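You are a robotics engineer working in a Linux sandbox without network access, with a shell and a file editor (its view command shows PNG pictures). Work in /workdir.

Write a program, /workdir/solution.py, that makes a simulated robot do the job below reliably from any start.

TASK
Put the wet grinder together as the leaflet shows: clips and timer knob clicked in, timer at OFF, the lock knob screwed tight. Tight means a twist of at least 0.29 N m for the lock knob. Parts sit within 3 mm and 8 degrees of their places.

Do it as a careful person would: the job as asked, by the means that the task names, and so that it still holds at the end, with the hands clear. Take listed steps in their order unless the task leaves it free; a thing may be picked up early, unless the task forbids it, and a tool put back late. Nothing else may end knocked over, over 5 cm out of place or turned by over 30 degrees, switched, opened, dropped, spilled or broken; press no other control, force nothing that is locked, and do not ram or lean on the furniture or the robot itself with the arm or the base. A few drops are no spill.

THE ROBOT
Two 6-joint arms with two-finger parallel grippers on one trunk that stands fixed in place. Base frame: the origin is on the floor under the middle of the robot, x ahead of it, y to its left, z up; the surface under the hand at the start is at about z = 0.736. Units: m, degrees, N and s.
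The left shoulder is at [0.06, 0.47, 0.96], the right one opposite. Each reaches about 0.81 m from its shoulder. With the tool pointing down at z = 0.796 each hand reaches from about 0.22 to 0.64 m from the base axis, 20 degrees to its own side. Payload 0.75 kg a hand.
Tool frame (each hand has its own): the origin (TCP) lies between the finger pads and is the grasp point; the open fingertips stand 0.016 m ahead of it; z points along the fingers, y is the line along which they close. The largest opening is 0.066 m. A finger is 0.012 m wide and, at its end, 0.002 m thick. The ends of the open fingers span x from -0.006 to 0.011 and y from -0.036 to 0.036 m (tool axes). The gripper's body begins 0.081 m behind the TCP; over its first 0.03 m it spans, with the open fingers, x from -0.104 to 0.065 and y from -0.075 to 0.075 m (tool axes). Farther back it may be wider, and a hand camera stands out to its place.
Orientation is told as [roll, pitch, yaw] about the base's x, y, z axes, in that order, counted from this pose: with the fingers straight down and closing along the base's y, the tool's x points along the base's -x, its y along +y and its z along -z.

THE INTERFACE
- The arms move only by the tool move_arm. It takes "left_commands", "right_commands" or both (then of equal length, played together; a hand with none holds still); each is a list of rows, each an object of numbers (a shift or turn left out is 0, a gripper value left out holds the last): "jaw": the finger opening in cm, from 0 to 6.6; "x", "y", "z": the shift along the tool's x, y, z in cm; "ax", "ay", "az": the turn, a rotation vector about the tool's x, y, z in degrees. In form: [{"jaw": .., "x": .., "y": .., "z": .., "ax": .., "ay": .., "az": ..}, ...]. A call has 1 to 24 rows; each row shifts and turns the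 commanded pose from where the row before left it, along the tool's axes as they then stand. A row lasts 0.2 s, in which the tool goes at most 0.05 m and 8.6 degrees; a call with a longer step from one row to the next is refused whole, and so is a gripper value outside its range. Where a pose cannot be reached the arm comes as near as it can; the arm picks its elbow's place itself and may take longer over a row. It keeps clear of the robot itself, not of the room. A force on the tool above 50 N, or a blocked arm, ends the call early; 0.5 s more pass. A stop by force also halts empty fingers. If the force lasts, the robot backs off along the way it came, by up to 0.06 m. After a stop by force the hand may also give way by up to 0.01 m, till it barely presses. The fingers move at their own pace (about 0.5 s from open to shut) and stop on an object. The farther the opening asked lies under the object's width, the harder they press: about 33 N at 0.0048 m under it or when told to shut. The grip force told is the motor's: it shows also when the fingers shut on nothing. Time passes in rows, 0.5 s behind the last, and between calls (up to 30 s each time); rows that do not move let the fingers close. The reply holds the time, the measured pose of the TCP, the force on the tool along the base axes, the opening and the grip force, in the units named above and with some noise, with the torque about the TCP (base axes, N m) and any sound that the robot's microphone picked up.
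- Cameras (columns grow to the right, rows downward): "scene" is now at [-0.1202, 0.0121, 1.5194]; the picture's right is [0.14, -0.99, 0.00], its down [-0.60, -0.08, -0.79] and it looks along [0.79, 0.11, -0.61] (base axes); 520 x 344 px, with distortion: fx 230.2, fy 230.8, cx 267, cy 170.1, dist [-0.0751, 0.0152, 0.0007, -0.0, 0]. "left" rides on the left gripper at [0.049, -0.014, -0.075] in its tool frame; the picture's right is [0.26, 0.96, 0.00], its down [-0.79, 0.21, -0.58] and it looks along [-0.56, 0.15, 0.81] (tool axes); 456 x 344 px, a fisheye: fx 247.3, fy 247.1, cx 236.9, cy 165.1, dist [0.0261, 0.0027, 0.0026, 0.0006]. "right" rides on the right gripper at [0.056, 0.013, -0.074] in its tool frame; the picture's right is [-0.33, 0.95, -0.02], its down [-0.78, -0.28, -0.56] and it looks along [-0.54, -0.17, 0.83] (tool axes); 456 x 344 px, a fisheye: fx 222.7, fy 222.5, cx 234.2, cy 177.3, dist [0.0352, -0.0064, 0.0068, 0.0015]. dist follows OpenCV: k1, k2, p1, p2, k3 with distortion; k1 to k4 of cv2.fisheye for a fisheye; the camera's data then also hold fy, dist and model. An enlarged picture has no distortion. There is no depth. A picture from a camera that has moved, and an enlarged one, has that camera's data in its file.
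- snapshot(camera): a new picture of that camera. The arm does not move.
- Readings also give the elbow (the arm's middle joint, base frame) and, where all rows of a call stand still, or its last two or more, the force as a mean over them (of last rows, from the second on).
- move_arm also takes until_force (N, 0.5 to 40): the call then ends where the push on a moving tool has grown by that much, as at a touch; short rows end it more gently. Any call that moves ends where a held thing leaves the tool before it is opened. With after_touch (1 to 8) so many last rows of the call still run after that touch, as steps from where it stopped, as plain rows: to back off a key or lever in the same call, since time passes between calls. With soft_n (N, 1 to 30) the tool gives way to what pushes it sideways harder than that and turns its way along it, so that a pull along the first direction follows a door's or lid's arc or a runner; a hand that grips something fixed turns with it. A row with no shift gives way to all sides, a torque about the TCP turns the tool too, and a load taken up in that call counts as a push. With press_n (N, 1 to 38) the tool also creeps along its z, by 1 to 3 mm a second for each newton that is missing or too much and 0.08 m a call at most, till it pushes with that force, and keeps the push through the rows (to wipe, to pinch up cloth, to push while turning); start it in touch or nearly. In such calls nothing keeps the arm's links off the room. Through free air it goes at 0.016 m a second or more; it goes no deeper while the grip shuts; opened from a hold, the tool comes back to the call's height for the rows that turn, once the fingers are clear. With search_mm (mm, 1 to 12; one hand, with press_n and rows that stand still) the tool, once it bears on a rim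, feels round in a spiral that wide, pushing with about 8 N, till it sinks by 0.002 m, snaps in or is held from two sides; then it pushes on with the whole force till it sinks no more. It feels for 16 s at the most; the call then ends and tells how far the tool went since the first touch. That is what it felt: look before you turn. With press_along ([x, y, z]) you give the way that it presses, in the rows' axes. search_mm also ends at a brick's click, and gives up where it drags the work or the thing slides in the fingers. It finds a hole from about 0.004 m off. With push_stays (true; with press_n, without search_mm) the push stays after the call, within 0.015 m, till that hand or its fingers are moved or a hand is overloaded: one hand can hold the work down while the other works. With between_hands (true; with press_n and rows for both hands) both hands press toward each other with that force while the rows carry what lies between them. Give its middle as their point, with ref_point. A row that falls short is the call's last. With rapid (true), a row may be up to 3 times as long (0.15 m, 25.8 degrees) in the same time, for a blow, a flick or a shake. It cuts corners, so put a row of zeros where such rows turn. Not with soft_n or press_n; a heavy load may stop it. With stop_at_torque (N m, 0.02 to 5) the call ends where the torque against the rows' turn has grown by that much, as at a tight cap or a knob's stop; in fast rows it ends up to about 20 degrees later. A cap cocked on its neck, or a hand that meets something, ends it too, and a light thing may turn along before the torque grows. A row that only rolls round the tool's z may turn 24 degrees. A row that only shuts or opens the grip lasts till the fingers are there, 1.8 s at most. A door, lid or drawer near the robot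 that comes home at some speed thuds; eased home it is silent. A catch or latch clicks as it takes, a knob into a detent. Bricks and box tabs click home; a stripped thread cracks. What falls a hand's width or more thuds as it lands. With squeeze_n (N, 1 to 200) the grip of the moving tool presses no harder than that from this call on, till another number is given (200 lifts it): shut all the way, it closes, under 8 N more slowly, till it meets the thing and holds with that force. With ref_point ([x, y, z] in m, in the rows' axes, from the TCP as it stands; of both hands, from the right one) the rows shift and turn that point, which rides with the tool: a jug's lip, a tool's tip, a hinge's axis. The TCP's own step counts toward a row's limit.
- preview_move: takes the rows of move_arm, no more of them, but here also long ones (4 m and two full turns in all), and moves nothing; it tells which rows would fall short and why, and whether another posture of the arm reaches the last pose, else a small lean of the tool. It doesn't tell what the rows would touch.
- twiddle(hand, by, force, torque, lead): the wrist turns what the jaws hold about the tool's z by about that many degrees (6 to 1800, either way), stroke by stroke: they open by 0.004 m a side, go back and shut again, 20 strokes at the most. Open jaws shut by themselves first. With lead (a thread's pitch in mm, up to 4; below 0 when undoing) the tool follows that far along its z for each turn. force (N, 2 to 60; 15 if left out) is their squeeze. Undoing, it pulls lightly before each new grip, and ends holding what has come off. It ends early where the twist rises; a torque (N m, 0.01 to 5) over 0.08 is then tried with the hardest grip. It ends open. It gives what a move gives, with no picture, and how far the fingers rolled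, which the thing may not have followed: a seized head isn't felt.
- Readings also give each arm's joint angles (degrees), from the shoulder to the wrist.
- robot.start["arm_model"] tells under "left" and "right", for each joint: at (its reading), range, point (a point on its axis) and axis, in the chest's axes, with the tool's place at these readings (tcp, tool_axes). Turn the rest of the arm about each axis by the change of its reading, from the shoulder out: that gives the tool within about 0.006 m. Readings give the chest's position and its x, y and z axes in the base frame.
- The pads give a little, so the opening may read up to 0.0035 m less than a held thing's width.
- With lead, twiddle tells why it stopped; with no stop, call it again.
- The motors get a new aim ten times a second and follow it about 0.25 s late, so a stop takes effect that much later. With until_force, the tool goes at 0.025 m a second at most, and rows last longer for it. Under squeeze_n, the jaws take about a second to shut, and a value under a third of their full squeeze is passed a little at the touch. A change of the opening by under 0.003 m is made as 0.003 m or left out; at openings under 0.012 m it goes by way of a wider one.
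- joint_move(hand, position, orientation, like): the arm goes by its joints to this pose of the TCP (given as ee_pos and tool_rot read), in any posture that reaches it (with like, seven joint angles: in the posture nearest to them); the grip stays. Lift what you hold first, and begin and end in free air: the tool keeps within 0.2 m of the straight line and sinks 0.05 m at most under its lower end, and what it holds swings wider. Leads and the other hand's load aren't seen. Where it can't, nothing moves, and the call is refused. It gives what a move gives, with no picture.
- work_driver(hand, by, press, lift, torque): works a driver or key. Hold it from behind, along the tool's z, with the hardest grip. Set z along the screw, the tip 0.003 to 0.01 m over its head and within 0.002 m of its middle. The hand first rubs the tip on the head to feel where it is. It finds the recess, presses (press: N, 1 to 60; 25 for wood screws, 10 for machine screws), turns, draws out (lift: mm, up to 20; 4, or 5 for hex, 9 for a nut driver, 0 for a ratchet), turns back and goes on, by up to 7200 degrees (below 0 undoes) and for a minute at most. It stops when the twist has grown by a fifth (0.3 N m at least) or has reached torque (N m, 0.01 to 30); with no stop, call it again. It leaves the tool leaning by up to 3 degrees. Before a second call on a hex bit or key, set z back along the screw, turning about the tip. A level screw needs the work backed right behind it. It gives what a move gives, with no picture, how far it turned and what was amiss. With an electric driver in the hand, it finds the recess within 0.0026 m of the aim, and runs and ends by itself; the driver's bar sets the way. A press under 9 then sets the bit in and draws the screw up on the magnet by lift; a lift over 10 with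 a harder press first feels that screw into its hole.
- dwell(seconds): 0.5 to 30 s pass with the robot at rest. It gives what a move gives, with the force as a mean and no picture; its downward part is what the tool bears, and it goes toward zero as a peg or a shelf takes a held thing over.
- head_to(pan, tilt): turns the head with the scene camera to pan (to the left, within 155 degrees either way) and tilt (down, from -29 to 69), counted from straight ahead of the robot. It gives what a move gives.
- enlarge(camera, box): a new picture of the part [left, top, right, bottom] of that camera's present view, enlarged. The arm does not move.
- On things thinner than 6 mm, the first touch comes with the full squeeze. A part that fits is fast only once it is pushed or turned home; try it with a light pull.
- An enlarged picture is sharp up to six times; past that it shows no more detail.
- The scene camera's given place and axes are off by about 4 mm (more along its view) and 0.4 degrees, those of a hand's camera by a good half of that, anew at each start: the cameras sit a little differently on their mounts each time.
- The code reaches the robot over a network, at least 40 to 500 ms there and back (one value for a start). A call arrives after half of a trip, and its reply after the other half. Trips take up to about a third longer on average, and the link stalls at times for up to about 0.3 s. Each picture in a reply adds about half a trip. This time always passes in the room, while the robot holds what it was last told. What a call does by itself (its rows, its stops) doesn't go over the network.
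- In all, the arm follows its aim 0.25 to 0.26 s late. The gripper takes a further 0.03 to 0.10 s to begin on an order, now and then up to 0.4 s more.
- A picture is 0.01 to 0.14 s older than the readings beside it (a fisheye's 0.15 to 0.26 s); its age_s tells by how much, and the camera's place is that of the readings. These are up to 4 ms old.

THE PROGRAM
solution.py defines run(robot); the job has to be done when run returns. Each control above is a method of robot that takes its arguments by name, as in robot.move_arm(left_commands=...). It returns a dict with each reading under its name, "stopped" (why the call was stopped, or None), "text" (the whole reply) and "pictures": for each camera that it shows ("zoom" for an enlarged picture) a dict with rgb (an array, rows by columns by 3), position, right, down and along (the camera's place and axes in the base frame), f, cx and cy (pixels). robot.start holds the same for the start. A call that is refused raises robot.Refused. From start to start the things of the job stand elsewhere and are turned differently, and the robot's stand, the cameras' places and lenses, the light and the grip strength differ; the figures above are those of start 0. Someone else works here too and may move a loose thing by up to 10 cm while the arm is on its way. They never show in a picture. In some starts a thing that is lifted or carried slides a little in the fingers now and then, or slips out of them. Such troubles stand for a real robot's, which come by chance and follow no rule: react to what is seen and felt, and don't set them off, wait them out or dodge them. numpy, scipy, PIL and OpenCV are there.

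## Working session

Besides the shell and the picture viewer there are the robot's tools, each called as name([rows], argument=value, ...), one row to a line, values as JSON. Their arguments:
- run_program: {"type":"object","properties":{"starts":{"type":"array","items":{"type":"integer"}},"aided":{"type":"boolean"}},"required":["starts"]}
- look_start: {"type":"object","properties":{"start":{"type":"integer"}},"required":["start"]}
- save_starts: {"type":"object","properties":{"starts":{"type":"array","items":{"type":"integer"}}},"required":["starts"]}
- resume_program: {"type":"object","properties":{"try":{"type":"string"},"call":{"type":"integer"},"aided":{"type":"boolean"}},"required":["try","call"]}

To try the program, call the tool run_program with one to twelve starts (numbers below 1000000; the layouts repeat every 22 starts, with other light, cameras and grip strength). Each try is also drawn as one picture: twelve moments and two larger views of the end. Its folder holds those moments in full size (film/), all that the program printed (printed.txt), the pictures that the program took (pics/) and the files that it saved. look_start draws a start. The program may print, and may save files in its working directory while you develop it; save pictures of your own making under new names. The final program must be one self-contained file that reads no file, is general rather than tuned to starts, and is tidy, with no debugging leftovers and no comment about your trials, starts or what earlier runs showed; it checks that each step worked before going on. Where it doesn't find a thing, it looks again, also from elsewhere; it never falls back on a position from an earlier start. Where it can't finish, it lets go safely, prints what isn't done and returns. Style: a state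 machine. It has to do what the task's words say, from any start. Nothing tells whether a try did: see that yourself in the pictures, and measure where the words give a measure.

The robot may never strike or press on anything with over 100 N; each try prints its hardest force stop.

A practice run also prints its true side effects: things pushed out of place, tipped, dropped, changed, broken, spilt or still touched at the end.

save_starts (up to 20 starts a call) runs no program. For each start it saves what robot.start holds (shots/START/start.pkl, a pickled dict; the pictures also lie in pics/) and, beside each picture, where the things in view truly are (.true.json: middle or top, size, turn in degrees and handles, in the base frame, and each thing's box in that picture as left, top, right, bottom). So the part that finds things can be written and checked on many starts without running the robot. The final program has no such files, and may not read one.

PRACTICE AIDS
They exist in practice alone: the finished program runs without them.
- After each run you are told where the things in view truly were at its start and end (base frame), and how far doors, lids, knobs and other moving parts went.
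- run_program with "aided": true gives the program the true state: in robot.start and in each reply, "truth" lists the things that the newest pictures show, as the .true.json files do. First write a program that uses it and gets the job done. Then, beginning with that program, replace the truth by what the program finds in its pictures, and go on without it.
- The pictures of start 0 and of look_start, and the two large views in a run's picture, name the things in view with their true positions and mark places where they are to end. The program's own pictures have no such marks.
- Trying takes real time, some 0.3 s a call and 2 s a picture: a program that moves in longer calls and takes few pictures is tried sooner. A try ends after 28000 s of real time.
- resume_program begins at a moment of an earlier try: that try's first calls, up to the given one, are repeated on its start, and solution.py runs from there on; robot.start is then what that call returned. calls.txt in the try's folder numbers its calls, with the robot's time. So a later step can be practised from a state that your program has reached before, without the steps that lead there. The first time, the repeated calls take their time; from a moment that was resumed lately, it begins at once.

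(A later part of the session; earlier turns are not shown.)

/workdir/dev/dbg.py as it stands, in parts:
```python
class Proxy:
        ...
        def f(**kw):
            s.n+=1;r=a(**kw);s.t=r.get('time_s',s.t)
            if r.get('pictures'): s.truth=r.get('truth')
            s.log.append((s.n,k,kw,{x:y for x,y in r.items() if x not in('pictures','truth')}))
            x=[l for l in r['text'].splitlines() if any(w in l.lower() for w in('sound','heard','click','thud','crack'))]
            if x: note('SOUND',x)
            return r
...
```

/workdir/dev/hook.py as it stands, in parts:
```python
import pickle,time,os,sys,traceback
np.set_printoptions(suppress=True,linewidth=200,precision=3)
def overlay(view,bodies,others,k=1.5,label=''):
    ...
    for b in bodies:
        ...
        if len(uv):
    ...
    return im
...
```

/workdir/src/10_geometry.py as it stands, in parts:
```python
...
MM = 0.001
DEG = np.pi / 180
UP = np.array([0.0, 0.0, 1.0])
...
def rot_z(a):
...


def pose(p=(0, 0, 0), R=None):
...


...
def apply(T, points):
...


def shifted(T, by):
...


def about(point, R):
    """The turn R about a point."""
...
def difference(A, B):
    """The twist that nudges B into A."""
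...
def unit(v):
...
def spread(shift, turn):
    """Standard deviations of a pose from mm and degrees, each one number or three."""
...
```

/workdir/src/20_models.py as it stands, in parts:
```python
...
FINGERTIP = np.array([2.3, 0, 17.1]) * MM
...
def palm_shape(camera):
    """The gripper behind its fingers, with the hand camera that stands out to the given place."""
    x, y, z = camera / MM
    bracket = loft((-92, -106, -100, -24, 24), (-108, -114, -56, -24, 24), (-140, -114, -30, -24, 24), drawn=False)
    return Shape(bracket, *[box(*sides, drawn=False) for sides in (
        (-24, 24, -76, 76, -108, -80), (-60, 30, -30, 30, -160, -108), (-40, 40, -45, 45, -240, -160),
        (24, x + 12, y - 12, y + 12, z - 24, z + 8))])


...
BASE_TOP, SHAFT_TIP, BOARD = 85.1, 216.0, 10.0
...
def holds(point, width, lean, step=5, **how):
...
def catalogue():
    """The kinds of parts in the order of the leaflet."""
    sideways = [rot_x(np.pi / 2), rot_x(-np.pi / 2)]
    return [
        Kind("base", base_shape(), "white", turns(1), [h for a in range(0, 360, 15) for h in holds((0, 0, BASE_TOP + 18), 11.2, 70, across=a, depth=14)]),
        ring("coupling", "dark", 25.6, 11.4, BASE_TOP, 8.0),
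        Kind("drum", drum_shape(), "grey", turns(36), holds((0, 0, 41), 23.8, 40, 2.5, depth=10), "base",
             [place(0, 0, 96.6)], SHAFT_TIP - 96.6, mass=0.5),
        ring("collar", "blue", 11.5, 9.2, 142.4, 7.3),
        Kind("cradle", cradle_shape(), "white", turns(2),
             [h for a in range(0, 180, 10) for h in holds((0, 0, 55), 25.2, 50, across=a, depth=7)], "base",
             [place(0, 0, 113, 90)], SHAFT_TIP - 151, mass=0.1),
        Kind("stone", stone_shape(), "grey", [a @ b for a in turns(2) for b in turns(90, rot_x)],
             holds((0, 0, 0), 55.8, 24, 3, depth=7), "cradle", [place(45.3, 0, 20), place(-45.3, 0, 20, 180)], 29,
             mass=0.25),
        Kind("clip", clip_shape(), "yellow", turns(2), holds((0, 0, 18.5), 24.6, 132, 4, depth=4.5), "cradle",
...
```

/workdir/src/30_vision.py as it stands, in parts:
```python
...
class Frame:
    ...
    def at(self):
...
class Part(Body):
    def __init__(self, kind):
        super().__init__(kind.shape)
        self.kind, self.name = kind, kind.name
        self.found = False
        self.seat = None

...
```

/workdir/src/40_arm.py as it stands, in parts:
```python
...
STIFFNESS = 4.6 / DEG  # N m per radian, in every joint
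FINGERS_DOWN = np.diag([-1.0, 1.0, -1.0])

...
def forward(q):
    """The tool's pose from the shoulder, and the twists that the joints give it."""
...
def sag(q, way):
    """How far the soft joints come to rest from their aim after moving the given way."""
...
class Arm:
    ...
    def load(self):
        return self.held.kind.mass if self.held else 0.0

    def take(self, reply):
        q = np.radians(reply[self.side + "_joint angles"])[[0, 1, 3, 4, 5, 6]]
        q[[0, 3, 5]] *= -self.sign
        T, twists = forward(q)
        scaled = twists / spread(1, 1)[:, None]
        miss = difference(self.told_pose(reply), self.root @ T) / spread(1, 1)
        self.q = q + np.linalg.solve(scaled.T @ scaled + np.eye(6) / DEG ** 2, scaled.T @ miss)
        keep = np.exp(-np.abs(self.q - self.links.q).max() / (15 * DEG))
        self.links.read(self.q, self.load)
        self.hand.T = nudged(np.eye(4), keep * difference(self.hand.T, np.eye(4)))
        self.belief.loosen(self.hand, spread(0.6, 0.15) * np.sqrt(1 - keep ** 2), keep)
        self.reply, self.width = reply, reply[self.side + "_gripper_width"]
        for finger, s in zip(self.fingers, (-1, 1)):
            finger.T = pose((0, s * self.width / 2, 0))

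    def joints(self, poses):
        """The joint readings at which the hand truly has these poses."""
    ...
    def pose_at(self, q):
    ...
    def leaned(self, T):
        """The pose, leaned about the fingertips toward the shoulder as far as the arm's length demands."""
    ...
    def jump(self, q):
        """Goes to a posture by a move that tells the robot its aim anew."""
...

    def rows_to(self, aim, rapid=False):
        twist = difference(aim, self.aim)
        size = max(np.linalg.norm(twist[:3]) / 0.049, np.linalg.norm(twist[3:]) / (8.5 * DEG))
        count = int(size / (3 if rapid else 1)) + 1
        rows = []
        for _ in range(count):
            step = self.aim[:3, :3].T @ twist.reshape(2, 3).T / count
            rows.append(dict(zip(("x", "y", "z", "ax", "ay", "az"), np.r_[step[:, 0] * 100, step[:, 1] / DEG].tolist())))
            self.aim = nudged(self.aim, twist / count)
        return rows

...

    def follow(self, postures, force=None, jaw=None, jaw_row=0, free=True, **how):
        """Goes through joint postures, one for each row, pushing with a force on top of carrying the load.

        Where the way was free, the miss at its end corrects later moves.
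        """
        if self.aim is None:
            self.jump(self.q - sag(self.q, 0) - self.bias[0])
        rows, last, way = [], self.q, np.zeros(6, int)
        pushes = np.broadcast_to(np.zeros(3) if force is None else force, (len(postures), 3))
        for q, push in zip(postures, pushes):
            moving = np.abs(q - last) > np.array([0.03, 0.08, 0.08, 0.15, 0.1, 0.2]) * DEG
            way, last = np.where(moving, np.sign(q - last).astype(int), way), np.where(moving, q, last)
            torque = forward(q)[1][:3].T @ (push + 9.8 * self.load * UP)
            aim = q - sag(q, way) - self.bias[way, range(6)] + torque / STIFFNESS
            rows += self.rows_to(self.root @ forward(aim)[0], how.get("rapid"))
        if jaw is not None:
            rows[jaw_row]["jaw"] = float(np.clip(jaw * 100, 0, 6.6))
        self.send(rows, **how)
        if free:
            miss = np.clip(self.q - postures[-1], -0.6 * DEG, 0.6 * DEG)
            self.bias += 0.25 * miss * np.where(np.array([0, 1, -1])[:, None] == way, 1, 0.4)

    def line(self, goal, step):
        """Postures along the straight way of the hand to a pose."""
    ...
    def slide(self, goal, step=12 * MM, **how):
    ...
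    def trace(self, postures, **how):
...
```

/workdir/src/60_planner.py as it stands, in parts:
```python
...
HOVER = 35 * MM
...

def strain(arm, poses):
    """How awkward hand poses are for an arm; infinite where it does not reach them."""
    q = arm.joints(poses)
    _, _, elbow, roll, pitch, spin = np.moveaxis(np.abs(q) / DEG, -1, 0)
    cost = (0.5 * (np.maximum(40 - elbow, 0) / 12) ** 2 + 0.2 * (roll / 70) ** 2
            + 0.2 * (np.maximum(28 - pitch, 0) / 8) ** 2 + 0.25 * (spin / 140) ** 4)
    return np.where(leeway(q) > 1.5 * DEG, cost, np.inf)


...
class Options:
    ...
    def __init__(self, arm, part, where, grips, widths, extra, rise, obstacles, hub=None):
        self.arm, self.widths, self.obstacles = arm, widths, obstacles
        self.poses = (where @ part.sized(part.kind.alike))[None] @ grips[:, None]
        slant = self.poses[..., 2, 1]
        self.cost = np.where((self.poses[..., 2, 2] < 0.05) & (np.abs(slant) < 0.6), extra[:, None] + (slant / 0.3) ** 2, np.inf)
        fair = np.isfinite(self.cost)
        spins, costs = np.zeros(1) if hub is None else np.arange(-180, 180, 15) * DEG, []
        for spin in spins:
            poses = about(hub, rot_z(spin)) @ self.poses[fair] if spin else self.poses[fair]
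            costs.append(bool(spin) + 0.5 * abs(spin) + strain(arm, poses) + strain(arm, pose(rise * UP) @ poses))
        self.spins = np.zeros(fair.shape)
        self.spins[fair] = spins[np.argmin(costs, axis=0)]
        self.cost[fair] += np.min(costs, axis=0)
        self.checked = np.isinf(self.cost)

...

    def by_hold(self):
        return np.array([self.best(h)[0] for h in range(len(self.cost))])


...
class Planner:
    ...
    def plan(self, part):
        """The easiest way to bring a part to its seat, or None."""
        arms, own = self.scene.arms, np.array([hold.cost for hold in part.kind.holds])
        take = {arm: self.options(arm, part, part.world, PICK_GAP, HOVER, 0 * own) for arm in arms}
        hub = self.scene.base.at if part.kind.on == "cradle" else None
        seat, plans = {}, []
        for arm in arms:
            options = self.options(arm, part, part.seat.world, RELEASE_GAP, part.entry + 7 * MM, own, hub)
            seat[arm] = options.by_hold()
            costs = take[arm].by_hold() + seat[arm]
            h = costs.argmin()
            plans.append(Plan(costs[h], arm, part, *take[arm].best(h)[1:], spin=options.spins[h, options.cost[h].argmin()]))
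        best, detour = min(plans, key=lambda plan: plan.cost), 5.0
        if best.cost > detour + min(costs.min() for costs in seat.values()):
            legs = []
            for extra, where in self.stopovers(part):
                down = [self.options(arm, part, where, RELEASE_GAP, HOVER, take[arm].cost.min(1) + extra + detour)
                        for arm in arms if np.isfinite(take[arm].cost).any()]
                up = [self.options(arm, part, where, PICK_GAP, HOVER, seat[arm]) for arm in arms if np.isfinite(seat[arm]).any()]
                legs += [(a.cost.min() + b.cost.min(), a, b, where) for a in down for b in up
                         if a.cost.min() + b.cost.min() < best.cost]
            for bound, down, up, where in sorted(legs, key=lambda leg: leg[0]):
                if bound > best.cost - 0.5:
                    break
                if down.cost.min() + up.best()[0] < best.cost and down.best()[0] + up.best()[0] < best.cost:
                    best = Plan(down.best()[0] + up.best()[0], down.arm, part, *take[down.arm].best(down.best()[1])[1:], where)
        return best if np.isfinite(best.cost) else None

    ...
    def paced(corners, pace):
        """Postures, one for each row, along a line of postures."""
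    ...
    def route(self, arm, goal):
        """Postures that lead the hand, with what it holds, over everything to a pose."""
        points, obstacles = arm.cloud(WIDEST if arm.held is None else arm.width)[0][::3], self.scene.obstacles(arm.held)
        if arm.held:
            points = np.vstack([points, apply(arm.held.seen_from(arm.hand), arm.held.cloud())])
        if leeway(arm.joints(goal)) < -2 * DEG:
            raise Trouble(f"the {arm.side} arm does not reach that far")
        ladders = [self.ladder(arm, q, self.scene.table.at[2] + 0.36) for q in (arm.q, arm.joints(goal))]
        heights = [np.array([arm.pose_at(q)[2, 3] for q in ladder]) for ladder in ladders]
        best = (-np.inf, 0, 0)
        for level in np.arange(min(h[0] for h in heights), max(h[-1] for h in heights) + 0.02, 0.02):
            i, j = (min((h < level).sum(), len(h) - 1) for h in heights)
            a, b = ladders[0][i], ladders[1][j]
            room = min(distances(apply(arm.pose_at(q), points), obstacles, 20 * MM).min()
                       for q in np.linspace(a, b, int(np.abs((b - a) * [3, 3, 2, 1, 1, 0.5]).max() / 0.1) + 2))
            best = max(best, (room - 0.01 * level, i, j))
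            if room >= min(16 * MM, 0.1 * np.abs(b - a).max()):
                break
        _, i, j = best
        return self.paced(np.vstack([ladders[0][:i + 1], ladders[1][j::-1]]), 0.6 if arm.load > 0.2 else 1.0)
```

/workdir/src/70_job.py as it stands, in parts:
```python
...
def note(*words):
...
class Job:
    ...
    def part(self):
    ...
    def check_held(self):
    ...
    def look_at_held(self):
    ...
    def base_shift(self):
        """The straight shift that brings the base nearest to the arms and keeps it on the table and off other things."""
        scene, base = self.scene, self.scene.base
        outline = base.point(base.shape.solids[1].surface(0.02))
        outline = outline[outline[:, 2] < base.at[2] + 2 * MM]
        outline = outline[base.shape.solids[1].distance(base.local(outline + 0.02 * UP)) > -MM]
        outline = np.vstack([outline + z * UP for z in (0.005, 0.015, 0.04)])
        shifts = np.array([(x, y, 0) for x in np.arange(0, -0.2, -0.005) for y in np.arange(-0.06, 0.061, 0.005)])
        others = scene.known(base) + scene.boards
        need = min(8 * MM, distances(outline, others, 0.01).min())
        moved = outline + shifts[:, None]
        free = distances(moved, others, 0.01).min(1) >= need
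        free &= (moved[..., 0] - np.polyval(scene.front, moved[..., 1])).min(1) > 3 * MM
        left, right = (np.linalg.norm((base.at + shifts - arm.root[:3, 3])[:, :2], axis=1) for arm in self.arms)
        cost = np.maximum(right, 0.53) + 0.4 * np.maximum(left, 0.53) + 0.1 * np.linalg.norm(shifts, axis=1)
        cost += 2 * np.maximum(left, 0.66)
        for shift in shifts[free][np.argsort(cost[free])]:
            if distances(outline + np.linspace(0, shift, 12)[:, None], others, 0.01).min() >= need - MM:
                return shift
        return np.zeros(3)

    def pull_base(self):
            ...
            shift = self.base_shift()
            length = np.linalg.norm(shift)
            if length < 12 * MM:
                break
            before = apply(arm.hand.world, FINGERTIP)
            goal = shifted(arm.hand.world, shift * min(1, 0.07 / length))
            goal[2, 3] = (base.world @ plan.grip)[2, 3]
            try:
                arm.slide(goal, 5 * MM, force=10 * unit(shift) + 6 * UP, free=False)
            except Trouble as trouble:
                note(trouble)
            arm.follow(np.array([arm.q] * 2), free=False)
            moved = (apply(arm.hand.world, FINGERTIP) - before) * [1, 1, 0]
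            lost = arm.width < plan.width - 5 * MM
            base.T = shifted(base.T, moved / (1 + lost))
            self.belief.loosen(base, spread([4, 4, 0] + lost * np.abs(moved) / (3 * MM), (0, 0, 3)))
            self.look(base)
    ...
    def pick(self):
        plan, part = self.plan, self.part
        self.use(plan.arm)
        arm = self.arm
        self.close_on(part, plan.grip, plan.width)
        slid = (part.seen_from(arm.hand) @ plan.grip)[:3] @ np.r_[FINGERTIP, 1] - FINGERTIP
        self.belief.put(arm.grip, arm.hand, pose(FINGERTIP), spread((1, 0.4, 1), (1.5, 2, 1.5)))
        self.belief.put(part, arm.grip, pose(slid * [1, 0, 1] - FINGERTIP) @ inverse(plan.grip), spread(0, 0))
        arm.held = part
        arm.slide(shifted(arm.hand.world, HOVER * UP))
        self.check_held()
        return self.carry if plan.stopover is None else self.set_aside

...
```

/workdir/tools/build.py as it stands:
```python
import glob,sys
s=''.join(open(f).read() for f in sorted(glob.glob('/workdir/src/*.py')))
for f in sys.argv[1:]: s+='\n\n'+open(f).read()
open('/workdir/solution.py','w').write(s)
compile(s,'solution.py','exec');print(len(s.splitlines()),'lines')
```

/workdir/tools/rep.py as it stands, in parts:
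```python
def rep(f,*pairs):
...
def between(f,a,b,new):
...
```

View /tmp/m.png

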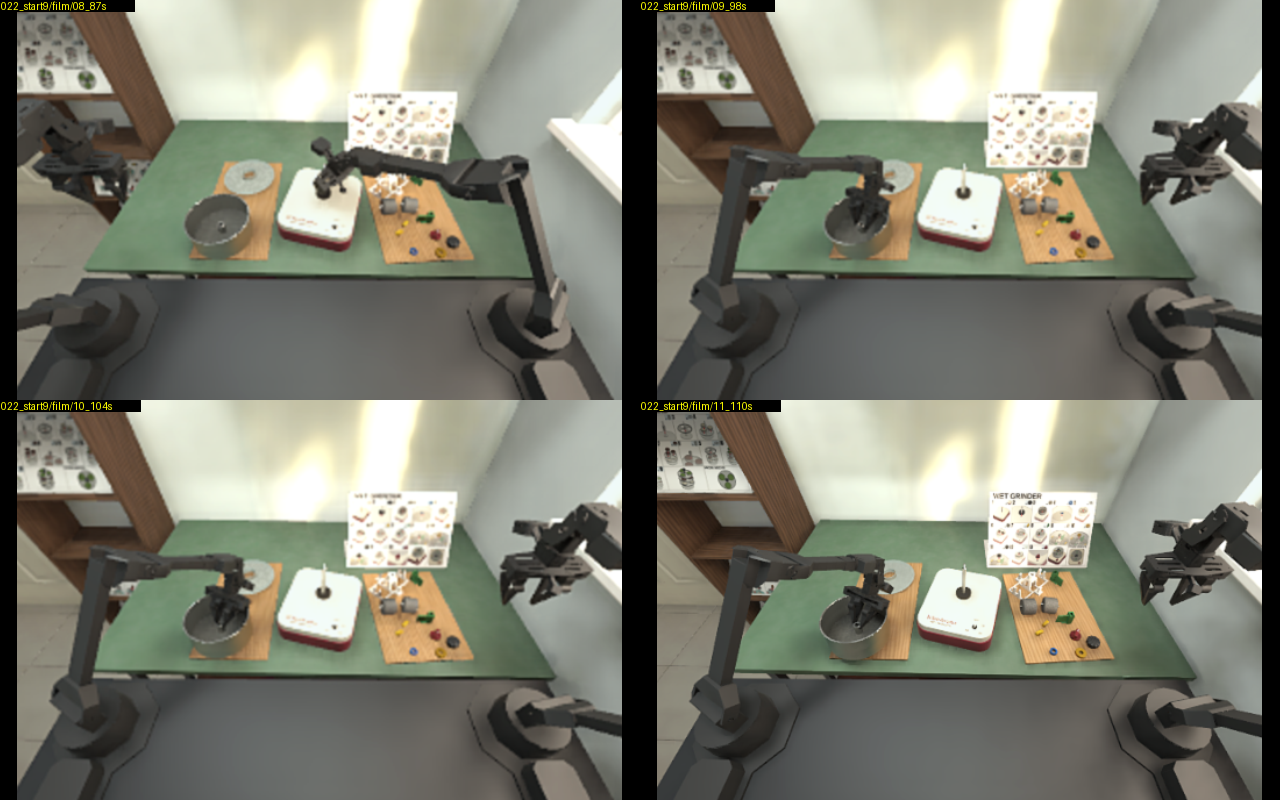

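```bash
cd /workdir && cat > /tmp/x.py <<'EOF'
RESUME='/workdir/runs/021_start9/ck_064_carry_drum.pkl'
def AFTER(J):
    arm=J.arm;J.part.kind.mass=1.5
    def go(d,st,**k):
        z=arm.hand.at.copy();s=''
        try: arm.slide(shifted(arm.hand.world,d),st,free=False,**k)
        except Trouble as t: s=str(t)[25:85]
        print(((arm.hand.at-z)/MM).round(),arm.reply['left_contact_force'],(arm.q/DEG).round(1)[[1,2,4]],None if arm.aim is None else ((arm.aim[:3,3]-arm.reply['left_ee_pos'])/MM).round(),s)
    out=unit((arm.hand.at-arm.root[:3,3])*[1,1,0])
    for d,st in ((.04*UP,.004),(.04*UP,.004),(.05*UP,.008),(.04*out,.004),(.04*out,.004),(.02*UP,.004),(-.02*UP,.004),(-.05*out,.008),(-.05*UP,.016),(.05*UP,.016)): go(d,st)
    J.look_at_held();print(difference(arm.grip.T, pose(FINGERTIP)) / spread(1, 1))
EOF
python tools/build.py dev/hook.py dev/dbg.py /tmp/x.py
```

```text
1958 lines
```

resume_program(try="021_start9", call=64)

```text
start 9: the program ran to its end; ended at 120 s after 11 calls; force stops 1, the hardest at 50 N; side effects: wg drum is still touched; picture: runs/023_start9/film.png
truly, at the start (base frame, m): grinder motor base middle [0.464, -0.025, 0.851], turned -105.0 degrees; drive coupling middle [0.319, -0.24, 0.756], turned 156.0 degrees; grinder drum middle [0.374, 0.299, 0.795], turned -61.0 degrees; seal collar middle [0.306, -0.312, 0.755], turned 138.0 degrees; roller cradle middle [0.594, -0.287, 0.783], turned 132.0 degrees; roller stone middle [0.469, -0.258, 0.778], turned 94.0 degrees; batter wiper middle [0.614, -0.399, 0.772], turned 120.0 degrees; roller stone middle [0.475, -0.333, 0.779], turned 80.0 degrees; batter wiper middle [0.425, -0.375, 0.772], turned 2.0 degrees; thrust washer middle [0.301, -0.396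, 0.755], turned -64.0 degrees; drum cover middle [0.64, 0.259, 0.763], turned -22.0 degrees; axle clip middle [0.368, -0.277, 0.762], turned 25.0 degrees; axle clip middle [0.404, -0.306, 0.762], turned 40.0 degrees; lock knob middle [0.331, -0.439, 0.765], turned 145.0 degrees; timer knob middle [0.365, -0.399, 0.763], turned -122.0 degrees; parts board middle [0.474, -0.347, 0.747], turned -86.0 degrees
truly, at the end (base frame, m): grinder motor base middle [0.464, -0.025, 0.851], turned -105.0 degrees; drive coupling middle [0.485, -0.031, 0.83], turned 82.0 degrees; grinder drum middle [0.403, 0.284, 0.877], turned -62.0 degrees; seal collar middle [0.306, -0.312, 0.755], turned 138.0 degrees; roller cradle middle [0.594, -0.287, 0.783], turned 132.0 degrees; roller stone middle [0.469, -0.258, 0.778], turned 94.0 degrees; batter wiper middle [0.614, -0.399, 0.772], turned 120.0 degrees; roller stone middle [0.475, -0.333, 0.779], turned 80.0 degrees; batter wiper middle [0.425, -0.375, 0.772], turned 2.0 degrees; thrust washer middle [0.301, -0.396, 0.755], turned -64.0 degrees; drum cover middle [0.64, 0.259, 0.763], turned -22.0 degrees; axle clip middle [0.368, -0.277, 0.762], turned 25.0 degrees; lock knob middle [0.331, -0.439, 0.765], turned 145.0 degrees; timer knob middle [0.365, -0.399, 0.763], turned -122.0 degrees; parts board middle [0.507, 0.263, 0.745], turned -91.0 degrees; parts board middle [0.474, -0.347, 0.747], turned -86.0 degrees
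[ 1. -0. 36.] [-1.1, 1.1, -23.6] [36.4 82.4 98.2] [ 8. -5. 33.] 
[ 0. -0. 37.] [-0.7, -0.3, -24.7] [ 33.2  80.4 103.3] [ 6. -4. 33.] 
[ 1. -0. 45.] [0.3, -0.2, -23.7] [ 30.4  76.2 110.4] [ 2. -2. 34.] 
[ 37. -20.   2.] [-25.9, 14.8, -15.9] [ 38.9  60.8 116.6] [ 0. -3. 16.] 
[0. 0. 0.] [-25.9, 14.8, -15.9] [ 38.9  60.8 116.6] [ 0. -3. 16.] ch that far
[ 1. -0. 13.] [4.2, -1.8, -24.2] [ 39.   58.3 119.5] [ 0. -1. 42.] 
[  1.  -0. -18.] [3.7, -2.0, -5.5] [ 39.3  61.1 115.8] [ 0. -1. 12.] 
[-12.   6. -25.] [-23.3, 13.3, -14.3] [ 39.3  66.8 112.4] None  stopped in row 4 (left hand): the force on the tool passed 
[  1.  -1. -48.] [3.2, -1.7, -6.8] [ 42.6  70.1 105.2] [ 2. -1. 11.] 
[-2.  0. 17.] [3.7, -2.2, -7.3] [ 43.2  66.9 110.8] None  stopped in row 5 (left hand): the arm was blocked; the comm
[-0.439  0.26   1.224  1.163  2.463  0.466]
left: ['drum']
```

```bash
cd /workdir && cat > /tmp/x.py <<'EOF'
RESUME='/workdir/runs/021_start9/ck_064_carry_drum.pkl'
def AFTER(J):
    arm=J.arm;part=J.part;part.kind.mass=1.5
    def tr(qs,**k):
        z=arm.hand.at.copy();s=''
        try: arm.trace(qs,free=False,**k)
        except Trouble as t: s=str(t)[25:75]
        print(((arm.hand.at-z)/MM).round(),arm.reply['left_contact_force'],(arm.q/DEG).round(1)[[1,2,4]],None if arm.aim is None else ((arm.aim[:3,3]-arm.reply['left_ee_pos'])/MM).round(),s)
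    go=lambda d,st:tr(arm.line(shifted(arm.hand.world,d),st))
    go(.05*UP,.006)
    T=arm.hand.world;tr(np.array([arm.joints(about(part.at,rot_z(-a*DEG))@T) for a in range(4,153,4)]))
    go((.975-part.at[2])*UP,.006)
    out=unit((arm.hand.at-arm.root[:3,3])*[1,1,0])
    for d,st in ((.08*out,.005),(.015*UP,.004),(.07*out,.004),(.015*UP,.004),(.06*out,.003),(.015*UP,.003),(-.04*UP,.004),(.05*out,.003),(.015*UP,.003),(-.02*UP,.003)): go(d,st)
    J.look_at_held();print(part.at,difference(arm.grip.T, pose(FINGERTIP)) / spread(1, 1))
EOF
python tools/build.py dev/hook.py dev/dbg.py /tmp/x.py
```

```text
1962 lines
```

resume_program(try="021_start9", call=64)

```text
start 9: the program ran to its end; ended at 148 s after 17 calls; force stops 2, the hardest at 50 N; side effects: wg drum is still touched; picture: runs/024_start9/film.png
truly, at the start (base frame, m): grinder motor base middle [0.464, -0.025, 0.851], turned -105.0 degrees; drive coupling middle [0.319, -0.24, 0.756], turned 156.0 degrees; grinder drum middle [0.374, 0.299, 0.795], turned -61.0 degrees; seal collar middle [0.306, -0.312, 0.755], turned 138.0 degrees; roller cradle middle [0.594, -0.287, 0.783], turned 132.0 degrees; roller stone middle [0.469, -0.258, 0.778], turned 94.0 degrees; batter wiper middle [0.614, -0.399, 0.772], turned 120.0 degrees; roller stone middle [0.475, -0.333, 0.779], turned 80.0 degrees; batter wiper middle [0.425, -0.375, 0.772], turned 2.0 degrees; thrust washer middle [0.301, -0.396, 0.755], turned -64.0 degrees; drum cover middle [0.64, 0.259, 0.763], turned -22.0 degrees; axle clip middle [0.368, -0.277, 0.762], turned 25.0 degrees; axle clip middle [0.404, -0.306, 0.762], turned 40.0 degrees; lock knob middle [0.331, -0.439, 0.765], turned 145.0 degrees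; timer knob middle [0.365, -0.399, 0.763], turned -122.0 degrees; parts board middle [0.474, -0.347, 0.747], turned -86.0 degrees
truly, at the end (base frame, m): grinder motor base middle [0.464, -0.025, 0.851], turned -105.0 degrees; drive coupling middle [0.485, -0.031, 0.83], turned 82.0 degrees; grinder drum middle [0.582, 0.14, 1.007], turned 147.0 degrees; seal collar middle [0.306, -0.312, 0.755], turned 138.0 degrees; roller cradle middle [0.594, -0.287, 0.783], turned 132.0 degrees; roller stone middle [0.469, -0.258, 0.778], turned 94.0 degrees; batter wiper middle [0.614, -0.399, 0.772], turned 120.0 degrees; roller stone middle [0.475, -0.333, 0.779], turned 80.0 degrees; batter wiper middle [0.425, -0.375, 0.772], turned 2.0 degrees; pressure sleeve middle [0.509, 0.346, 0.76], turned -59.0 degrees; thrust washer middle [0.301, -0.396, 0.755], turned -64.0 degrees; drum cover middle [0.64, 0.259, 0.763], turned -22.0 degrees; axle clip middle [0.368, -0.277, 0.762], turned 25.0 degrees; lock knob middle [0.331, -0.439, 0.765], turned 145.0 degrees; timer knob middle [0.365, -0.399, 0.763], turned -122.0 degrees; parts board middle [0.507, 0.263, 0.745], turned -91.0 degrees
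[ 2. -1. 46.] [-0.9, 1.0, -23.6] [35.7 81.7 99.8] [ 6. -4. 33.] 
[-18.   2.  -5.] [12.6, -14.2, -19.3] [  2.7 137.2  28.5] [ 7. -5. 24.] 
[ -1.  -4. 155.] [3.4, -1.3, -25.3] [-14.5 120.3  54.4] [ 4. -0. 33.] 
[ 68. -43.  -0.] [-16.0, 12.0, -19.4] [  0.2 104.4  54.4] [ 6. -2. 22.] 
[-0. -1. 11.] [0.8, 2.0, -24.2] [  0.2 102.   57.3] [ 2. -1. 40.] 
[ 59. -39.   2.] [-18.8, 14.6, -20.8] [13.1 84.5 60.7] [ 5.  0. 25.] 
[-1. -2. 12.] [-2.0, 2.5, -24.7] [13.2 81.9 63.4] [-0.  2. 49.] 
[ 49. -33.   4.] [-24.6, 18.2, -23.6] [25.6 62.2 69.6] [ 4.  1. 29.] 
[-2. -0. 17.] [-25.1, 20.2, -25.7] [25.8 58.5 73.1] [ 2. -1. 30.] 
[ -1.  -2. -37.] [18.2, -14.7, -6.3] [25.6 65.7 66.6] [-1.  4. 46.] 
[ 40. -28.   4.] [-32.3, 24.4, -25.9] [39.1 41.8 76.2] [ 4.  2. 34.] 
[-2. -1.  9.] [1.4, -2.6, -6.5] [40.5 37.2 80. ] None  stopped in row 6 (left hand): the force on the to
[ -0.  -4. -28.] [3.3, -2.5, -7.8] [41.9 39.4 78.6] None  stopped in row 4 (left hand): the force on the to
[0.581 0.134 0.961] [-0.7    0.439  1.621  0.684  2.313 -0.047]
left: ['drum']
```

```bash
cd /workdir && cat > tools/f.py <<'EOF'
import pickle,sys,glob
d=sorted(glob.glob('/workdir/runs/'+sys.argv[1]+'*'))[-1];a,b=int(sys.argv[2]),int(sys.argv[3])
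for n,k,kw,r in pickle.load(open(d+'/calls.pkl','rb')):
    if a<=n<=b and k not in('snapshot','enlarge'):
        s=kw.get('hand') or ('left' if 'left_commands' in kw else 'right')
        print(n,k[:5],s[0],len(kw.get(s+'_commands',[])),r[s+'_ee_pos'],'F',r[s+'_contact_force'],'M',r[s+'_moment'],'q',[round(x) for i,x in enumerate(r[s+'_joint angles']) if i!=2],r[s+'_gripper_width'],(r['stopped'] or '')[11:70])
EOF
python tools/f.py 019_start9 33 49; python tools/f.py 019_start11 33 41; python tools/f.py 018_start11 35 44
```

```text
33 move_ r 4 [0.4868, -0.0318, 0.8491] F [3.9, 1.3, 5.2] M [-0.21, 0.2, 0.17] q [37, 54, 49, 31, 69, -77] 0.026 
34 move_ r 1 [0.4864, -0.0317, 0.8487] F [3.2, -1.0, 8.2] M [-0.15, 0.2, 0.24] q [37, 54, 49, 31, 69, -77] 0.0115 
35 move_ r 15 [0.4753, -0.0407, 0.8485] F [-23.1, -16.6, -1.4] M [0.18, 0.06, -0.12] q [37, 49, 59, 32, 63, -79] 0.0115 row 7 (right hand): the force on the tool passed its limit 
36 joint r 0 [0.4754, -0.0407, 0.8485] F [-11.4, -9.9, -0.4] M [0.15, -0.01, -0.07] q [37, 49, 59, 32, 64, -79] 0.0115 
37 move_ r 2 [0.4754, -0.0407, 0.8485] F [-0.8, -0.5, 1.6] M [-0.17, 0.36, 0.16] q [37, 49, 59, 32, 64, -79] 0.0115 
39 move_ r 14 [0.4358, -0.061, 0.8483] F [35.8, 14.2, -10.7] M [-0.16, 0.33, 0.2] q [38, 38, 79, 34, 52, -82] 0.0121 
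40 move_ r 2 [0.4362, -0.0608, 0.8481] F [2.8, 0.5, 2.7] M [-0.23, 0.72, 0.23] q [38, 38, 79, 34, 52, -82] 0.0118 
42 move_ r 5 [0.429, -0.0649, 0.8482] F [34.2, 17.6, -11.2] M [-0.16, 0.64, 0.33] q [39, 36, 83, 35, 49, -82] 0.0121 
43 move_ r 2 [0.4295, -0.0646, 0.8479] F [8.5, 4.0, 5.3] M [-0.25, 0.57, 0.3] q [39, 36, 83, 34, 48, -81] 0.0121 
45 move_ r 3 [0.4283, -0.0658, 0.8482] F [32.7, 20.5, -12.9] M [-0.2, 0.57, 0.39] q [39, 35, 85, 35, 46, -81] 0.0124 
46 move_ r 2 [0.4286, -0.0655, 0.8481] F [-2.5, -1.3, -0.9] M [-0.12, 0.55, 0.14] q [39, 35, 85, 35, 46, -81] 0.0124 
48 move_ r 3 [0.4281, -0.0659, 0.8481] F [32.7, 21.3, -12.4] M [-0.29, 0.51, 0.41] q [39, 34, 86, 35, 44, -81] 0.0127 
49 move_ r 2 [0.4284, -0.0656, 0.848] F [-8.5, -8.2, -1.4] M [-0.02, 0.45, 0.09] q [39, 34, 86, 35, 44, -80] 0.0124 
33 move_ r 4 [0.6123, -0.0122, 0.8449] F [-19.3, -11.7, 5.0] M [-0.26, 0.31, 0.3] q [33, 63, 39, 40, 41, -57] 0.0253 
34 move_ r 2 [0.6128, -0.0118, 0.8446] F [3.8, 3.9, -7.8] M [0.08, -0.29, -0.22] q [33, 63, 40, 40, 40, -57] 0.0253 
35 move_ r 2 [0.6136, -0.0103, 0.8513] F [-4.8, -2.8, -6.1] M [0.01, -0.33, -0.25] q [33, 63, 39, 41, 41, -58] 0.0253 
36 move_ r 1 [0.6144, -0.0108, 0.8525] F [-10.4, -5.0, -1.6] M [0.21, -0.44, -0.52] q [33, 63, 39, 41, 41, -58] 0.0111 
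37 move_ r 15 [0.5505, -0.0173, 0.8528] F [26.1, 12.5, -4.2] M [-0.1, 0.32, 0.4] q [36, 48, 69, 56, 27, -74] 0.0112 
38 move_ r 2 [0.5505, -0.0173, 0.8527] F [-9.7, -7.9, 1.0] M [0.11, 0.13, -0.02] q [36, 48, 69, 56, 27, -74] 0.0111 
40 move_ r 10 [0.5103, -0.0192, 0.8529] F [24.7, 11.9, -6.0] M [0.09, 0.4, 0.49] q [39, 42, 82, 67, 22, -84] 0.0112 
41 move_ r 2 [0.5103, -0.0193, 0.8528] F [-6.8, -1.7, -0.2] M [0.09, -0.25, -0.44] q [39, 42, 82, 67, 22, -83] 0.0111 
35 move_ r 2 [0.614, -0.009, 0.8512] F [-16.8, -15.1, -2.0] M [0.22, -0.38, 0.02] q [40, 59, 44, -5, 32, 6] 0.0253 
36 move_ r 1 [0.6141, -0.0089, 0.8514] F [-19.4, -16.6, 0.2] M [0.42, -0.31, 0.3] q [40, 59, 44, -5, 32, 6] 0.0111 
37 move_ r 15 [0.5514, -0.0213, 0.8514] F [22.7, 15.3, -5.4] M [-0.22, 0.29, -0.13] q [44, 46, 71, -18, 19, 22] 0.0112 
38 move_ r 2 [0.5514, -0.0213, 0.8513] F [-4.7, -8.1, 1.5] M [0.14, 0.27, 0.24] q [44, 46, 71, -19, 19, 23] 0.0111 
40 move_ r 11 [0.508, -0.0254, 0.8512] F [17.4, 10.7, -10.1] M [0.11, -0.17, -0.11] q [48, 40, 82, -35, 16, 42] 0.0112 
41 move_ r 2 [0.508, -0.0254, 0.851] F [-7.9, -9.0, -0.1] M [-0.1, -0.28, -0.1] q [48, 40, 82, -34, 16, 41] 0.0111 
43 move_ r 3 [0.5012, -0.0264, 0.8513] F [19.0, 15.7, -10.2] M [-0.11, 0.1, -0.12] q [48, 39, 84, -36, 16, 43] 0.0112 
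44 move_ r 2 [0.501, -0.0264, 0.8512] F [-1.0, 0.9, 0.6] M [-0.41, 0.03, -0.1] q [48, 39, 84, -36, 16, 43] 0.0111 
```

```bash
cd /workdir
cat > /tmp/e.py <<'EOF'
from rep import *
rep('src/20_models.py','(-24, 24, -76, 76, -108, -80)','(-40, 24, -76, 76, -108, -81)',
'''[h for a in range(0, 360, 15) for h in holds((0, 0, BASE_TOP + 18), 11.2, 70, across=a, depth=14)]),''',
'''
             [h for a in range(0, 360, 15) for h in holds((0, 0, BASE_TOP + 18), 11.2, 70, across=a, depth=14)], mass=2.5),''','mass=0.5','mass=1.5')
rep('src/30_vision.py','self.kind, self.name = kind, kind.name','self.kind, self.name, self.mass = kind, kind.name, kind.mass')
rep('src/40_arm.py','self.held.kind.mass','self.held.mass',
'spread(0.6, 0.15) * np.sqrt(1 - keep ** 2), keep)','spread(0.6, 0.15) * (1 + self.load) * np.sqrt(1 - keep ** 2), keep)',
'''FINGERS_DOWN =''','''GENTLE = np.array([1.2, 0.65, 1.0, 3.0, 2.0, 3.0]) * DEG  # the joints' steps per row under a heavy load
HEAVY = 0.6  # kg
FINGERS_DOWN =''')
between('src/40_arm.py','    def follow(self','        if jaw is not None:','''    def aim_for(self, q, way, force=0.0):
        torque = forward(q)[1][:3].T @ (force + 9.8 * self.load * UP)
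        return q - sag(q, way) - self.bias[way, range(6)] + torque / STIFFNESS

    def follow(self, postures, force=0.0, jaw=None, jaw_row=0, free=True, gentle=False, **how):
        """Goes through joint postures, one for each row, pushing with a force on top of carrying the load.

        Where the way was free, the miss at its end corrects later moves.
        """
        rows, last, way = [], self.q, np.zeros(6, int)
        if self.aim is None:
            self.jump(self.aim_for(last, way))
        for q, push in zip(postures, np.broadcast_to(force, (len(postures), 3))):
            moving = np.abs(q - last) > np.array([0.03, 0.08, 0.08, 0.15, 0.1, 0.2]) * DEG
            least = np.abs((q - last) / GENTLE).max() * (gentle or self.load > HEAVY)
            way, last = np.where(moving, np.sign(q - last).astype(int), way), np.where(moving, q, last)
            rows += self.rows_to(self.root @ forward(self.aim_for(q, way, push))[0], least)
''')
rep('src/40_arm.py','def rows_to(self, aim, rapid=False):','def rows_to(self, aim, least):',
'''        size = max(np.linalg.norm(twist[:3]) / 0.049, np.linalg.norm(twist[3:]) / (8.5 * DEG))
        count = int(size / (3 if rapid else 1)) + 1
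''','''        count = int(max(np.linalg.norm(twist[:3]) / 0.049, np.linalg.norm(twist[3:]) / (8.5 * DEG), least)) + 1
''','''        if free:
''','''        if free and self.load < HEAVY:
''')
rep('src/60_planner.py','def strain(arm, poses):','def strain(arm, poses, mass):',
'(0.5 * (np.maximum(40 - elbow, 0) / 12) ** 2 + 0.2','((0.5 + mass) * (np.maximum(52 + 10 * mass - elbow, 0) / 20) ** 2 + 0.2',
'''            costs.append(bool(spin) + 0.5 * abs(spin) + strain(arm, poses) + strain(arm, pose(rise * UP) @ poses))''',
'''            costs.append(bool(spin) + 0.5 * abs(spin) + sum(strain(arm, pose(z * UP) @ poses, part.mass) for z in (0, rise)))''',
'''    def by_hold(self):''','''    def favour(self, other, weight):
        """Prefers, for each hold, the poses in which the wrist stands as in the other's best."""
        best = other.poses[range(len(other.cost)), other.cost.argmin(1)]
        self.cost += weight * ((self.arm.joints(self.poses) - self.arm.joints(best[:, None]))[..., [3, 5]] ** 2).sum(-1)

    def by_hold(self):''','''            costs = take[arm].by_hold() + seat[arm]''','''            take[arm].favour(options, 0.3 * part.mass)
            costs = take[arm].by_hold() + seat[arm]''',
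'''        return self.paced(np.vstack([ladders[0][:i + 1], ladders[1][j::-1]]), 0.6 if arm.load > 0.2 else 1.0)
''','''        way = self.paced(np.vstack([ladders[0][:i + 1], ladders[1][j::-1]]), 0.6 if arm.load > 0.2 else 1.0)
        return np.array([self.levelled(arm, q, goal) for q in way]) if arm.load > HEAVY else way

    @staticmethod
    def levelled(arm, q, goal):
        """A posture in which the hand leans as much as at its goal, so that a heavy load stays level."""
        T = arm.pose_at(q)
        upright = cv2.Rodrigues(np.cross(T[:3, :3] @ goal[2, :3], UP))[0]
        return arm.joints(arm.leaned(about(apply(T, FINGERTIP), upright) @ T))
''')
between('src/70_job.py','        free &= (moved[..., 0] - np.polyval','        for shift in shifts[free]','''        overhang = (np.polyval(scene.front, moved[..., 1]) - moved[..., 0]).max(1)
        free &= (overhang < 40 * MM) & (moved[..., 0].min(1) > 0.21)
        left, right = (np.linalg.norm((base.at + shifts - arm.root[:3, 3])[:, :2], axis=1) for arm in self.arms)
        cost = (np.maximum(right, 0.53) + 0.4 * np.maximum(left, 0.53) + 0.1 * np.linalg.norm(shifts, axis=1)
                + 4 * np.maximum(left, 0.6) + 2 * np.maximum(np.minimum(left, right), 0.59) + 1.2 * np.maximum(overhang, 0))
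''')
rep('src/70_job.py','arm.slide(goal, 5 * MM, force=10 * unit(shift) + 6 * UP, free=False)','arm.slide(goal, 4 * MM, force=10 * unit(shift) + 4 * UP, free=False, gentle=True)',
'''        arm.slide(shifted(arm.hand.world, HOVER * UP))
        self.check_held()
''','''        arm.slide(shifted(arm.hand.world, HOVER * UP), free=part.mass < 0.2)
        self.check_held()
        if part.mass > 0.2:
            rising = arm.force[2]
            arm.slide(shifted(arm.hand.world, -10 * MM * UP), 4 * MM, free=False)
            part.mass = float(np.clip(-(rising + arm.force[2]) / 2 / 9.8, 0.7 * part.kind.mass, 2 * part.kind.mass))
            note("mass", rising, arm.force[2])
''')
rep('src/40_arm.py','''        for finger, s in zip(self.fingers''','''        self.force = np.array(reply[self.side + "_contact_force"])
        for finger, s in zip(self.fingers''')
EOF
PYTHONPATH=tools python /tmp/e.py; echo "STOP=lambda s,p:p=='clip' and s=='insert'" > /tmp/x.py; python tools/build.py dev/hook.py dev/dbg.py /tmp/x.py
```

```text
1973 lines
```

run_program(starts=[9,11], aided=true)

```text
start 9: the program ran to its end; ended at 221 s after 130 calls; force stops 1, the hardest at 50 N; side effects: wg drum is still touched; picture: runs/025_start9/film.png
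truly, at the start (base frame, m): grinder motor base middle [0.464, -0.025, 0.851], turned -105.0 degrees; drive coupling middle [0.319, -0.24, 0.756], turned 156.0 degrees; grinder drum middle [0.374, 0.299, 0.795], turned -61.0 degrees; seal collar middle [0.306, -0.312, 0.755], turned 138.0 degrees; roller cradle middle [0.594, -0.287, 0.783], turned 132.0 degrees; roller stone middle [0.469, -0.258, 0.778], turned 94.0 degrees; batter wiper middle [0.614, -0.399, 0.772], turned 120.0 degrees; roller stone middle [0.475, -0.333, 0.779], turned 80.0 degrees; batter wiper middle [0.425, -0.375, 0.772], turned 2.0 degrees; thrust washer middle [0.301, -0.396, 0.755], turned -64.0 degrees; drum cover middle [0.64, 0.259, 0.763], turned -22.0 degrees; axle clip middle [0.368, -0.277, 0.762], turned 25.0 degrees; axle clip middle [0.404, -0.306, 0.762], turned 40.0 degrees; lock knob middle [0.331, -0.439, 0.765], turned 145.0 degrees; timer knob middle [0.365, -0.399, 0.763], turned -122.0 degrees; parts board middle [0.474, -0.347, 0.747], turned -86.0 degrees
truly, at the end (base frame, m): grinder motor base middle [0.379, -0.031, 0.851], turned -108.0 degrees; drive coupling middle [0.4, -0.038, 0.83], turned -145.0 degrees; grinder drum middle [0.406, -0.025, 1.043], turned -58.0 degrees; seal collar middle [0.306, -0.312, 0.755], turned 138.0 degrees; roller cradle middle [0.594, -0.287, 0.783], turned 132.0 degrees; roller stone middle [0.469, -0.258, 0.778], turned 94.0 degrees; batter wiper middle [0.614, -0.399, 0.772], turned 120.0 degrees; roller stone middle [0.475, -0.333, 0.779], turned 80.0 degrees; batter wiper middle [0.425, -0.375, 0.772], turned 2.0 degrees; pressure sleeve middle [0.509, 0.346, 0.76], turned -59.0 degrees; thrust washer middle [0.301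, -0.396, 0.755], turned -64.0 degrees; drum cover middle [0.64, 0.259, 0.763], turned -22.0 degrees; axle clip middle [0.368, -0.277, 0.762], turned 25.0 degrees; axle clip middle [0.404, -0.306, 0.762], turned 40.0 degrees; lock knob middle [0.331, -0.439, 0.765], turned 145.0 degrees; timer knob middle [0.365, -0.399, 0.763], turned -122.0 degrees
the left arm was stopped: stopped in row 12 (left hand): the force on the tool passed its limit at 50 N (the readings are from after the stop); the commanded pose is now the measured one
left: ['drum']

start 11: the program ran to its end; ended at 205 s after 113 calls; force stops 0; side effects: wg drum is still touched; picture: runs/025_start11/film.png
truly, at the start (base frame, m): grinder motor base middle [0.596, -0.011, 0.853], turned -83.0 degrees; drive coupling middle [0.359, -0.193, 0.76], turned 165.0 degrees; grinder drum middle [0.48, 0.319, 0.799], turned -44.0 degrees; seal collar middle [0.349, -0.269, 0.759], turned 68.0 degrees; roller cradle middle [0.651, -0.256, 0.786], turned -149.0 degrees; roller stone middle [0.52, -0.213, 0.782], turned 90.0 degrees; batter wiper middle [0.603, -0.367, 0.776], turned -175.0 degrees; roller stone middle [0.519, -0.306, 0.782], turned 90.0 degrees; batter wiper middle [0.516, -0.383, 0.776], turned -80.0 degrees; thrust washer middle [0.374, -0.339, 0.759], turned -29.0 degrees; drum cover middle [0.725, 0.28, 0.767], turned -136.0 degrees; axle clip middle [0.45, -0.187, 0.759], turned 94.0 degrees; axle clip middle [0.416, -0.228, 0.759], turned 102.0 degrees; lock knob middle [0.354, -0.398, 0.768], turned -10.0 degrees; timer knob middle [0.431, -0.374, 0.766], turned 67.0 degrees; parts board middle [0.518, -0.302, 0.752], turned -90.0 degrees
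truly, at the end (base frame, m): grinder motor base middle [0.448, 0.028, 0.853], turned -81.0 degrees; drive coupling middle [0.469, 0.031, 0.832], turned 81.0 degrees; grinder drum middle [0.469, 0.031, 0.912], turned -56.0 degrees; seal collar middle [0.349, -0.269, 0.759], turned 68.0 degrees; roller cradle middle [0.651, -0.256, 0.786], turned -149.0 degrees; roller stone middle [0.52, -0.213, 0.782], turned 90.0 degrees; batter wiper middle [0.603, -0.367, 0.776], turned -175.0 degrees; roller stone middle [0.519, -0.306, 0.782], turned 90.0 degrees; batter wiper middle [0.516, -0.383, 0.776], turned -80.0 degrees; pressure sleeve middle [0.614, 0.384, 0.765], turned 67.0 degrees; thrust washer middle [0.374, -0.339, 0.759], turned -29.0 degrees; drum cover middle [0.725, 0.28, 0.767], turned -136.0 degrees; axle clip middle [0.45, -0.187, 0.759], turned 94.0 degrees; axle clip middle [0.416, -0.228, 0.759], turned 102.0 degrees; lock knob middle [0.354, -0.398, 0.768], turned -10.0 degrees; timer knob middle [0.431, -0.374, 0.766], turned 67.0 degrees
the left arm was stopped: stopped in row 12 (left hand): the arm was blocked; the commanded pose is now the measured one
left: ['drum']
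```

```bash
cd /workdir && for s in 9 11; do sed -n '/plan drum/,$p' runs/025_start$s/log.txt | cut -c1-150 | grep -v "=="; done; python tools/f.py 025_start9 122 130; python tools/f.py 025_start11 108 113
```

```text
115 174s plan drum left 4.5 155.0 False 0.0
119 183s   look 3 base:0.03/44 drum:0.85/276 wipe:-0.10/14  base[3.3, -0.9, -2.8] drum[4.3, -4.3, -0.1]
121 186s at grip [-0.853, 0.347, -0.771]
122 186s width 22.3 24.3
124 191s mass -26.8 -3.6
130 221s TROUBLE the left arm was stopped: stopped in row 12 (left hand): the force on the tool passed its limit at 50 N (the readings are from after 
81 138s plan drum left 2.0 155.0 False 0.0
85 147s   look 1 drum:0.66/258  drum[-0.6, -1.5, -1.5]
89 152s at grip [1.0, 1.2, -1.2]
90 154s width 22.4 23.6
92 158s mass -23.9 -3.6
97 179s   look 1 drum:0.73/418  drum[0.3, -2.2, -1.0]
97 179s align [-2.7, 2.2, -13.5, 0.7, 0.6, 0.1] [-0.845, 0.296, -0.578, 0.348, 0.229, 0.167]
99 181s   look 1 drum:0.73/419  drum[-0.6, -1.9, -0.9]
99 181s align [-1.8, 3.0, -2.6, 0.4, 0.5, 0.1] [-0.9, 0.3, -0.5, 0.4, 0.2, 0.2]
103 186s insert 112.6 [1.5, -2.1, 115.3] [22.6, -22.8, -4.4]
104 188s insert 94.6 [0.9, -1.2, 104.1] [17.3, -19.6, -5.4]
106 190s   look 1 drum:0.73/420  drum[-0.5, -1.5, -1.4]
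106 190s align [-1.0, 0.6, -4.2, -0.5, -0.7, -0.1] [-0.9, 0.3, -0.2, 0.6, 1.7, 0.1]
110 196s insert 112.6 [1.9, -1.8, 105.8] [28.9, -31.4, -2.4]
111 198s insert 94.6 [2.0, -1.4, 91.0] [25.3, -25.8, -7.2]
112 202s insert -2.0 [1.5, -2.6, 5.7] [3.3, -2.0, -3.8]
113 205s TROUBLE the left arm was stopped: stopped in row 12 (left hand): the arm was blocked; the commanded pose is now the measured one
122 move_ l 1 [0.3727, 0.2957, 0.7987] F [2.9, -0.9, 6.7] M [0.04, 0.08, -0.16] q [20, 15, 132, 47, 23, -86] 0.0223 
123 move_ l 12 [0.3738, 0.2968, 0.8285] F [-1.4, -0.4, -26.8] M [-0.06, -0.27, 0.21] q [20, 10, 130, 36, 29, -74] 0.0223 
124 move_ l 4 [0.3764, 0.2965, 0.8168] F [4.0, -0.5, -3.6] M [0.0, 0.37, -0.28] q [20, 12, 130, 39, 26, -78] 0.0223 
125 move_ l 24 [0.3789, 0.2996, 0.91] F [1.2, 1.2, -26.0] M [-0.08, -0.22, 0.13] q [19, -1, 125, 24, 43, -61] 0.0223 
126 move_ l 24 [0.3876, 0.2914, 1.0487] F [-15.8, 7.2, -22.2] M [-0.17, -0.21, 0.09] q [21, -9, 105, 16, 67, -48] 0.0223 
127 move_ l 24 [0.4292, 0.2059, 1.0643] F [-18.3, 11.3, -24.2] M [-0.22, -0.23, 0.03] q [31, 5, 86, 12, 70, -35] 0.0223 
128 move_ l 24 [0.442, 0.1089, 1.0698] F [-21.3, 18.6, -25.9] M [-0.29, -0.17, -0.01] q [41, 19, 66, 8, 74, -22] 0.0223 
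129 move_ l 24 [0.4244, 0.0165, 1.061] F [-23.6, 28.3, -28.3] M [-0.3, -0.11, 0.01] q [50, 32, 46, 3, 79, -10] 0.0223 
130 move_ l 24 [0.4089, -0.0209, 1.044] F [0.5, -2.9, -6.2] M [-0.2, -0.23, 0.06] q [54, 39, 36, 1, 82, -5] 0.0223 row 12 (left hand): the force on the tool passed its limit 
108 move_ l 2 [0.469, 0.0289, 1.0073] F [27.9, -29.0, -5.6] M [0.3, 0.19, 0.01] q [47, 32, 57, 2, 63, -4] 0.0224 
109 move_ l 2 [0.4691, 0.0291, 1.0042] F [25.7, -26.9, -9.0] M [-0.03, -0.11, 0.0] q [47, 32, 58, 2, 63, -4] 0.0224 
110 move_ l 4 [0.4684, 0.0288, 0.9941] F [28.9, -31.4, -2.4] M [0.38, 0.25, -0.01] q [47, 32, 60, 2, 61, -4] 0.0224 
111 move_ l 4 [0.4685, 0.0293, 0.9793] F [25.3, -25.8, -7.2] M [0.24, 0.36, 0.0] q [47, 32, 63, 2, 58, -4] 0.0224 
112 move_ l 19 [0.4681, 0.0284, 0.8939] F [3.3, -2.0, -3.8] M [0.35, 0.18, 0.0] q [47, 36, 74, 2, 42, -5] 0.0223 
113 move_ l 21 [0.4681, 0.0287, 0.9185] F [5.5, -5.5, -3.7] M [0.0, 0.12, -0.01] q [47, 36, 67, 2, 52, -4] 0.0223 row 12 (left hand): the arm was blocked; the commanded pose
```

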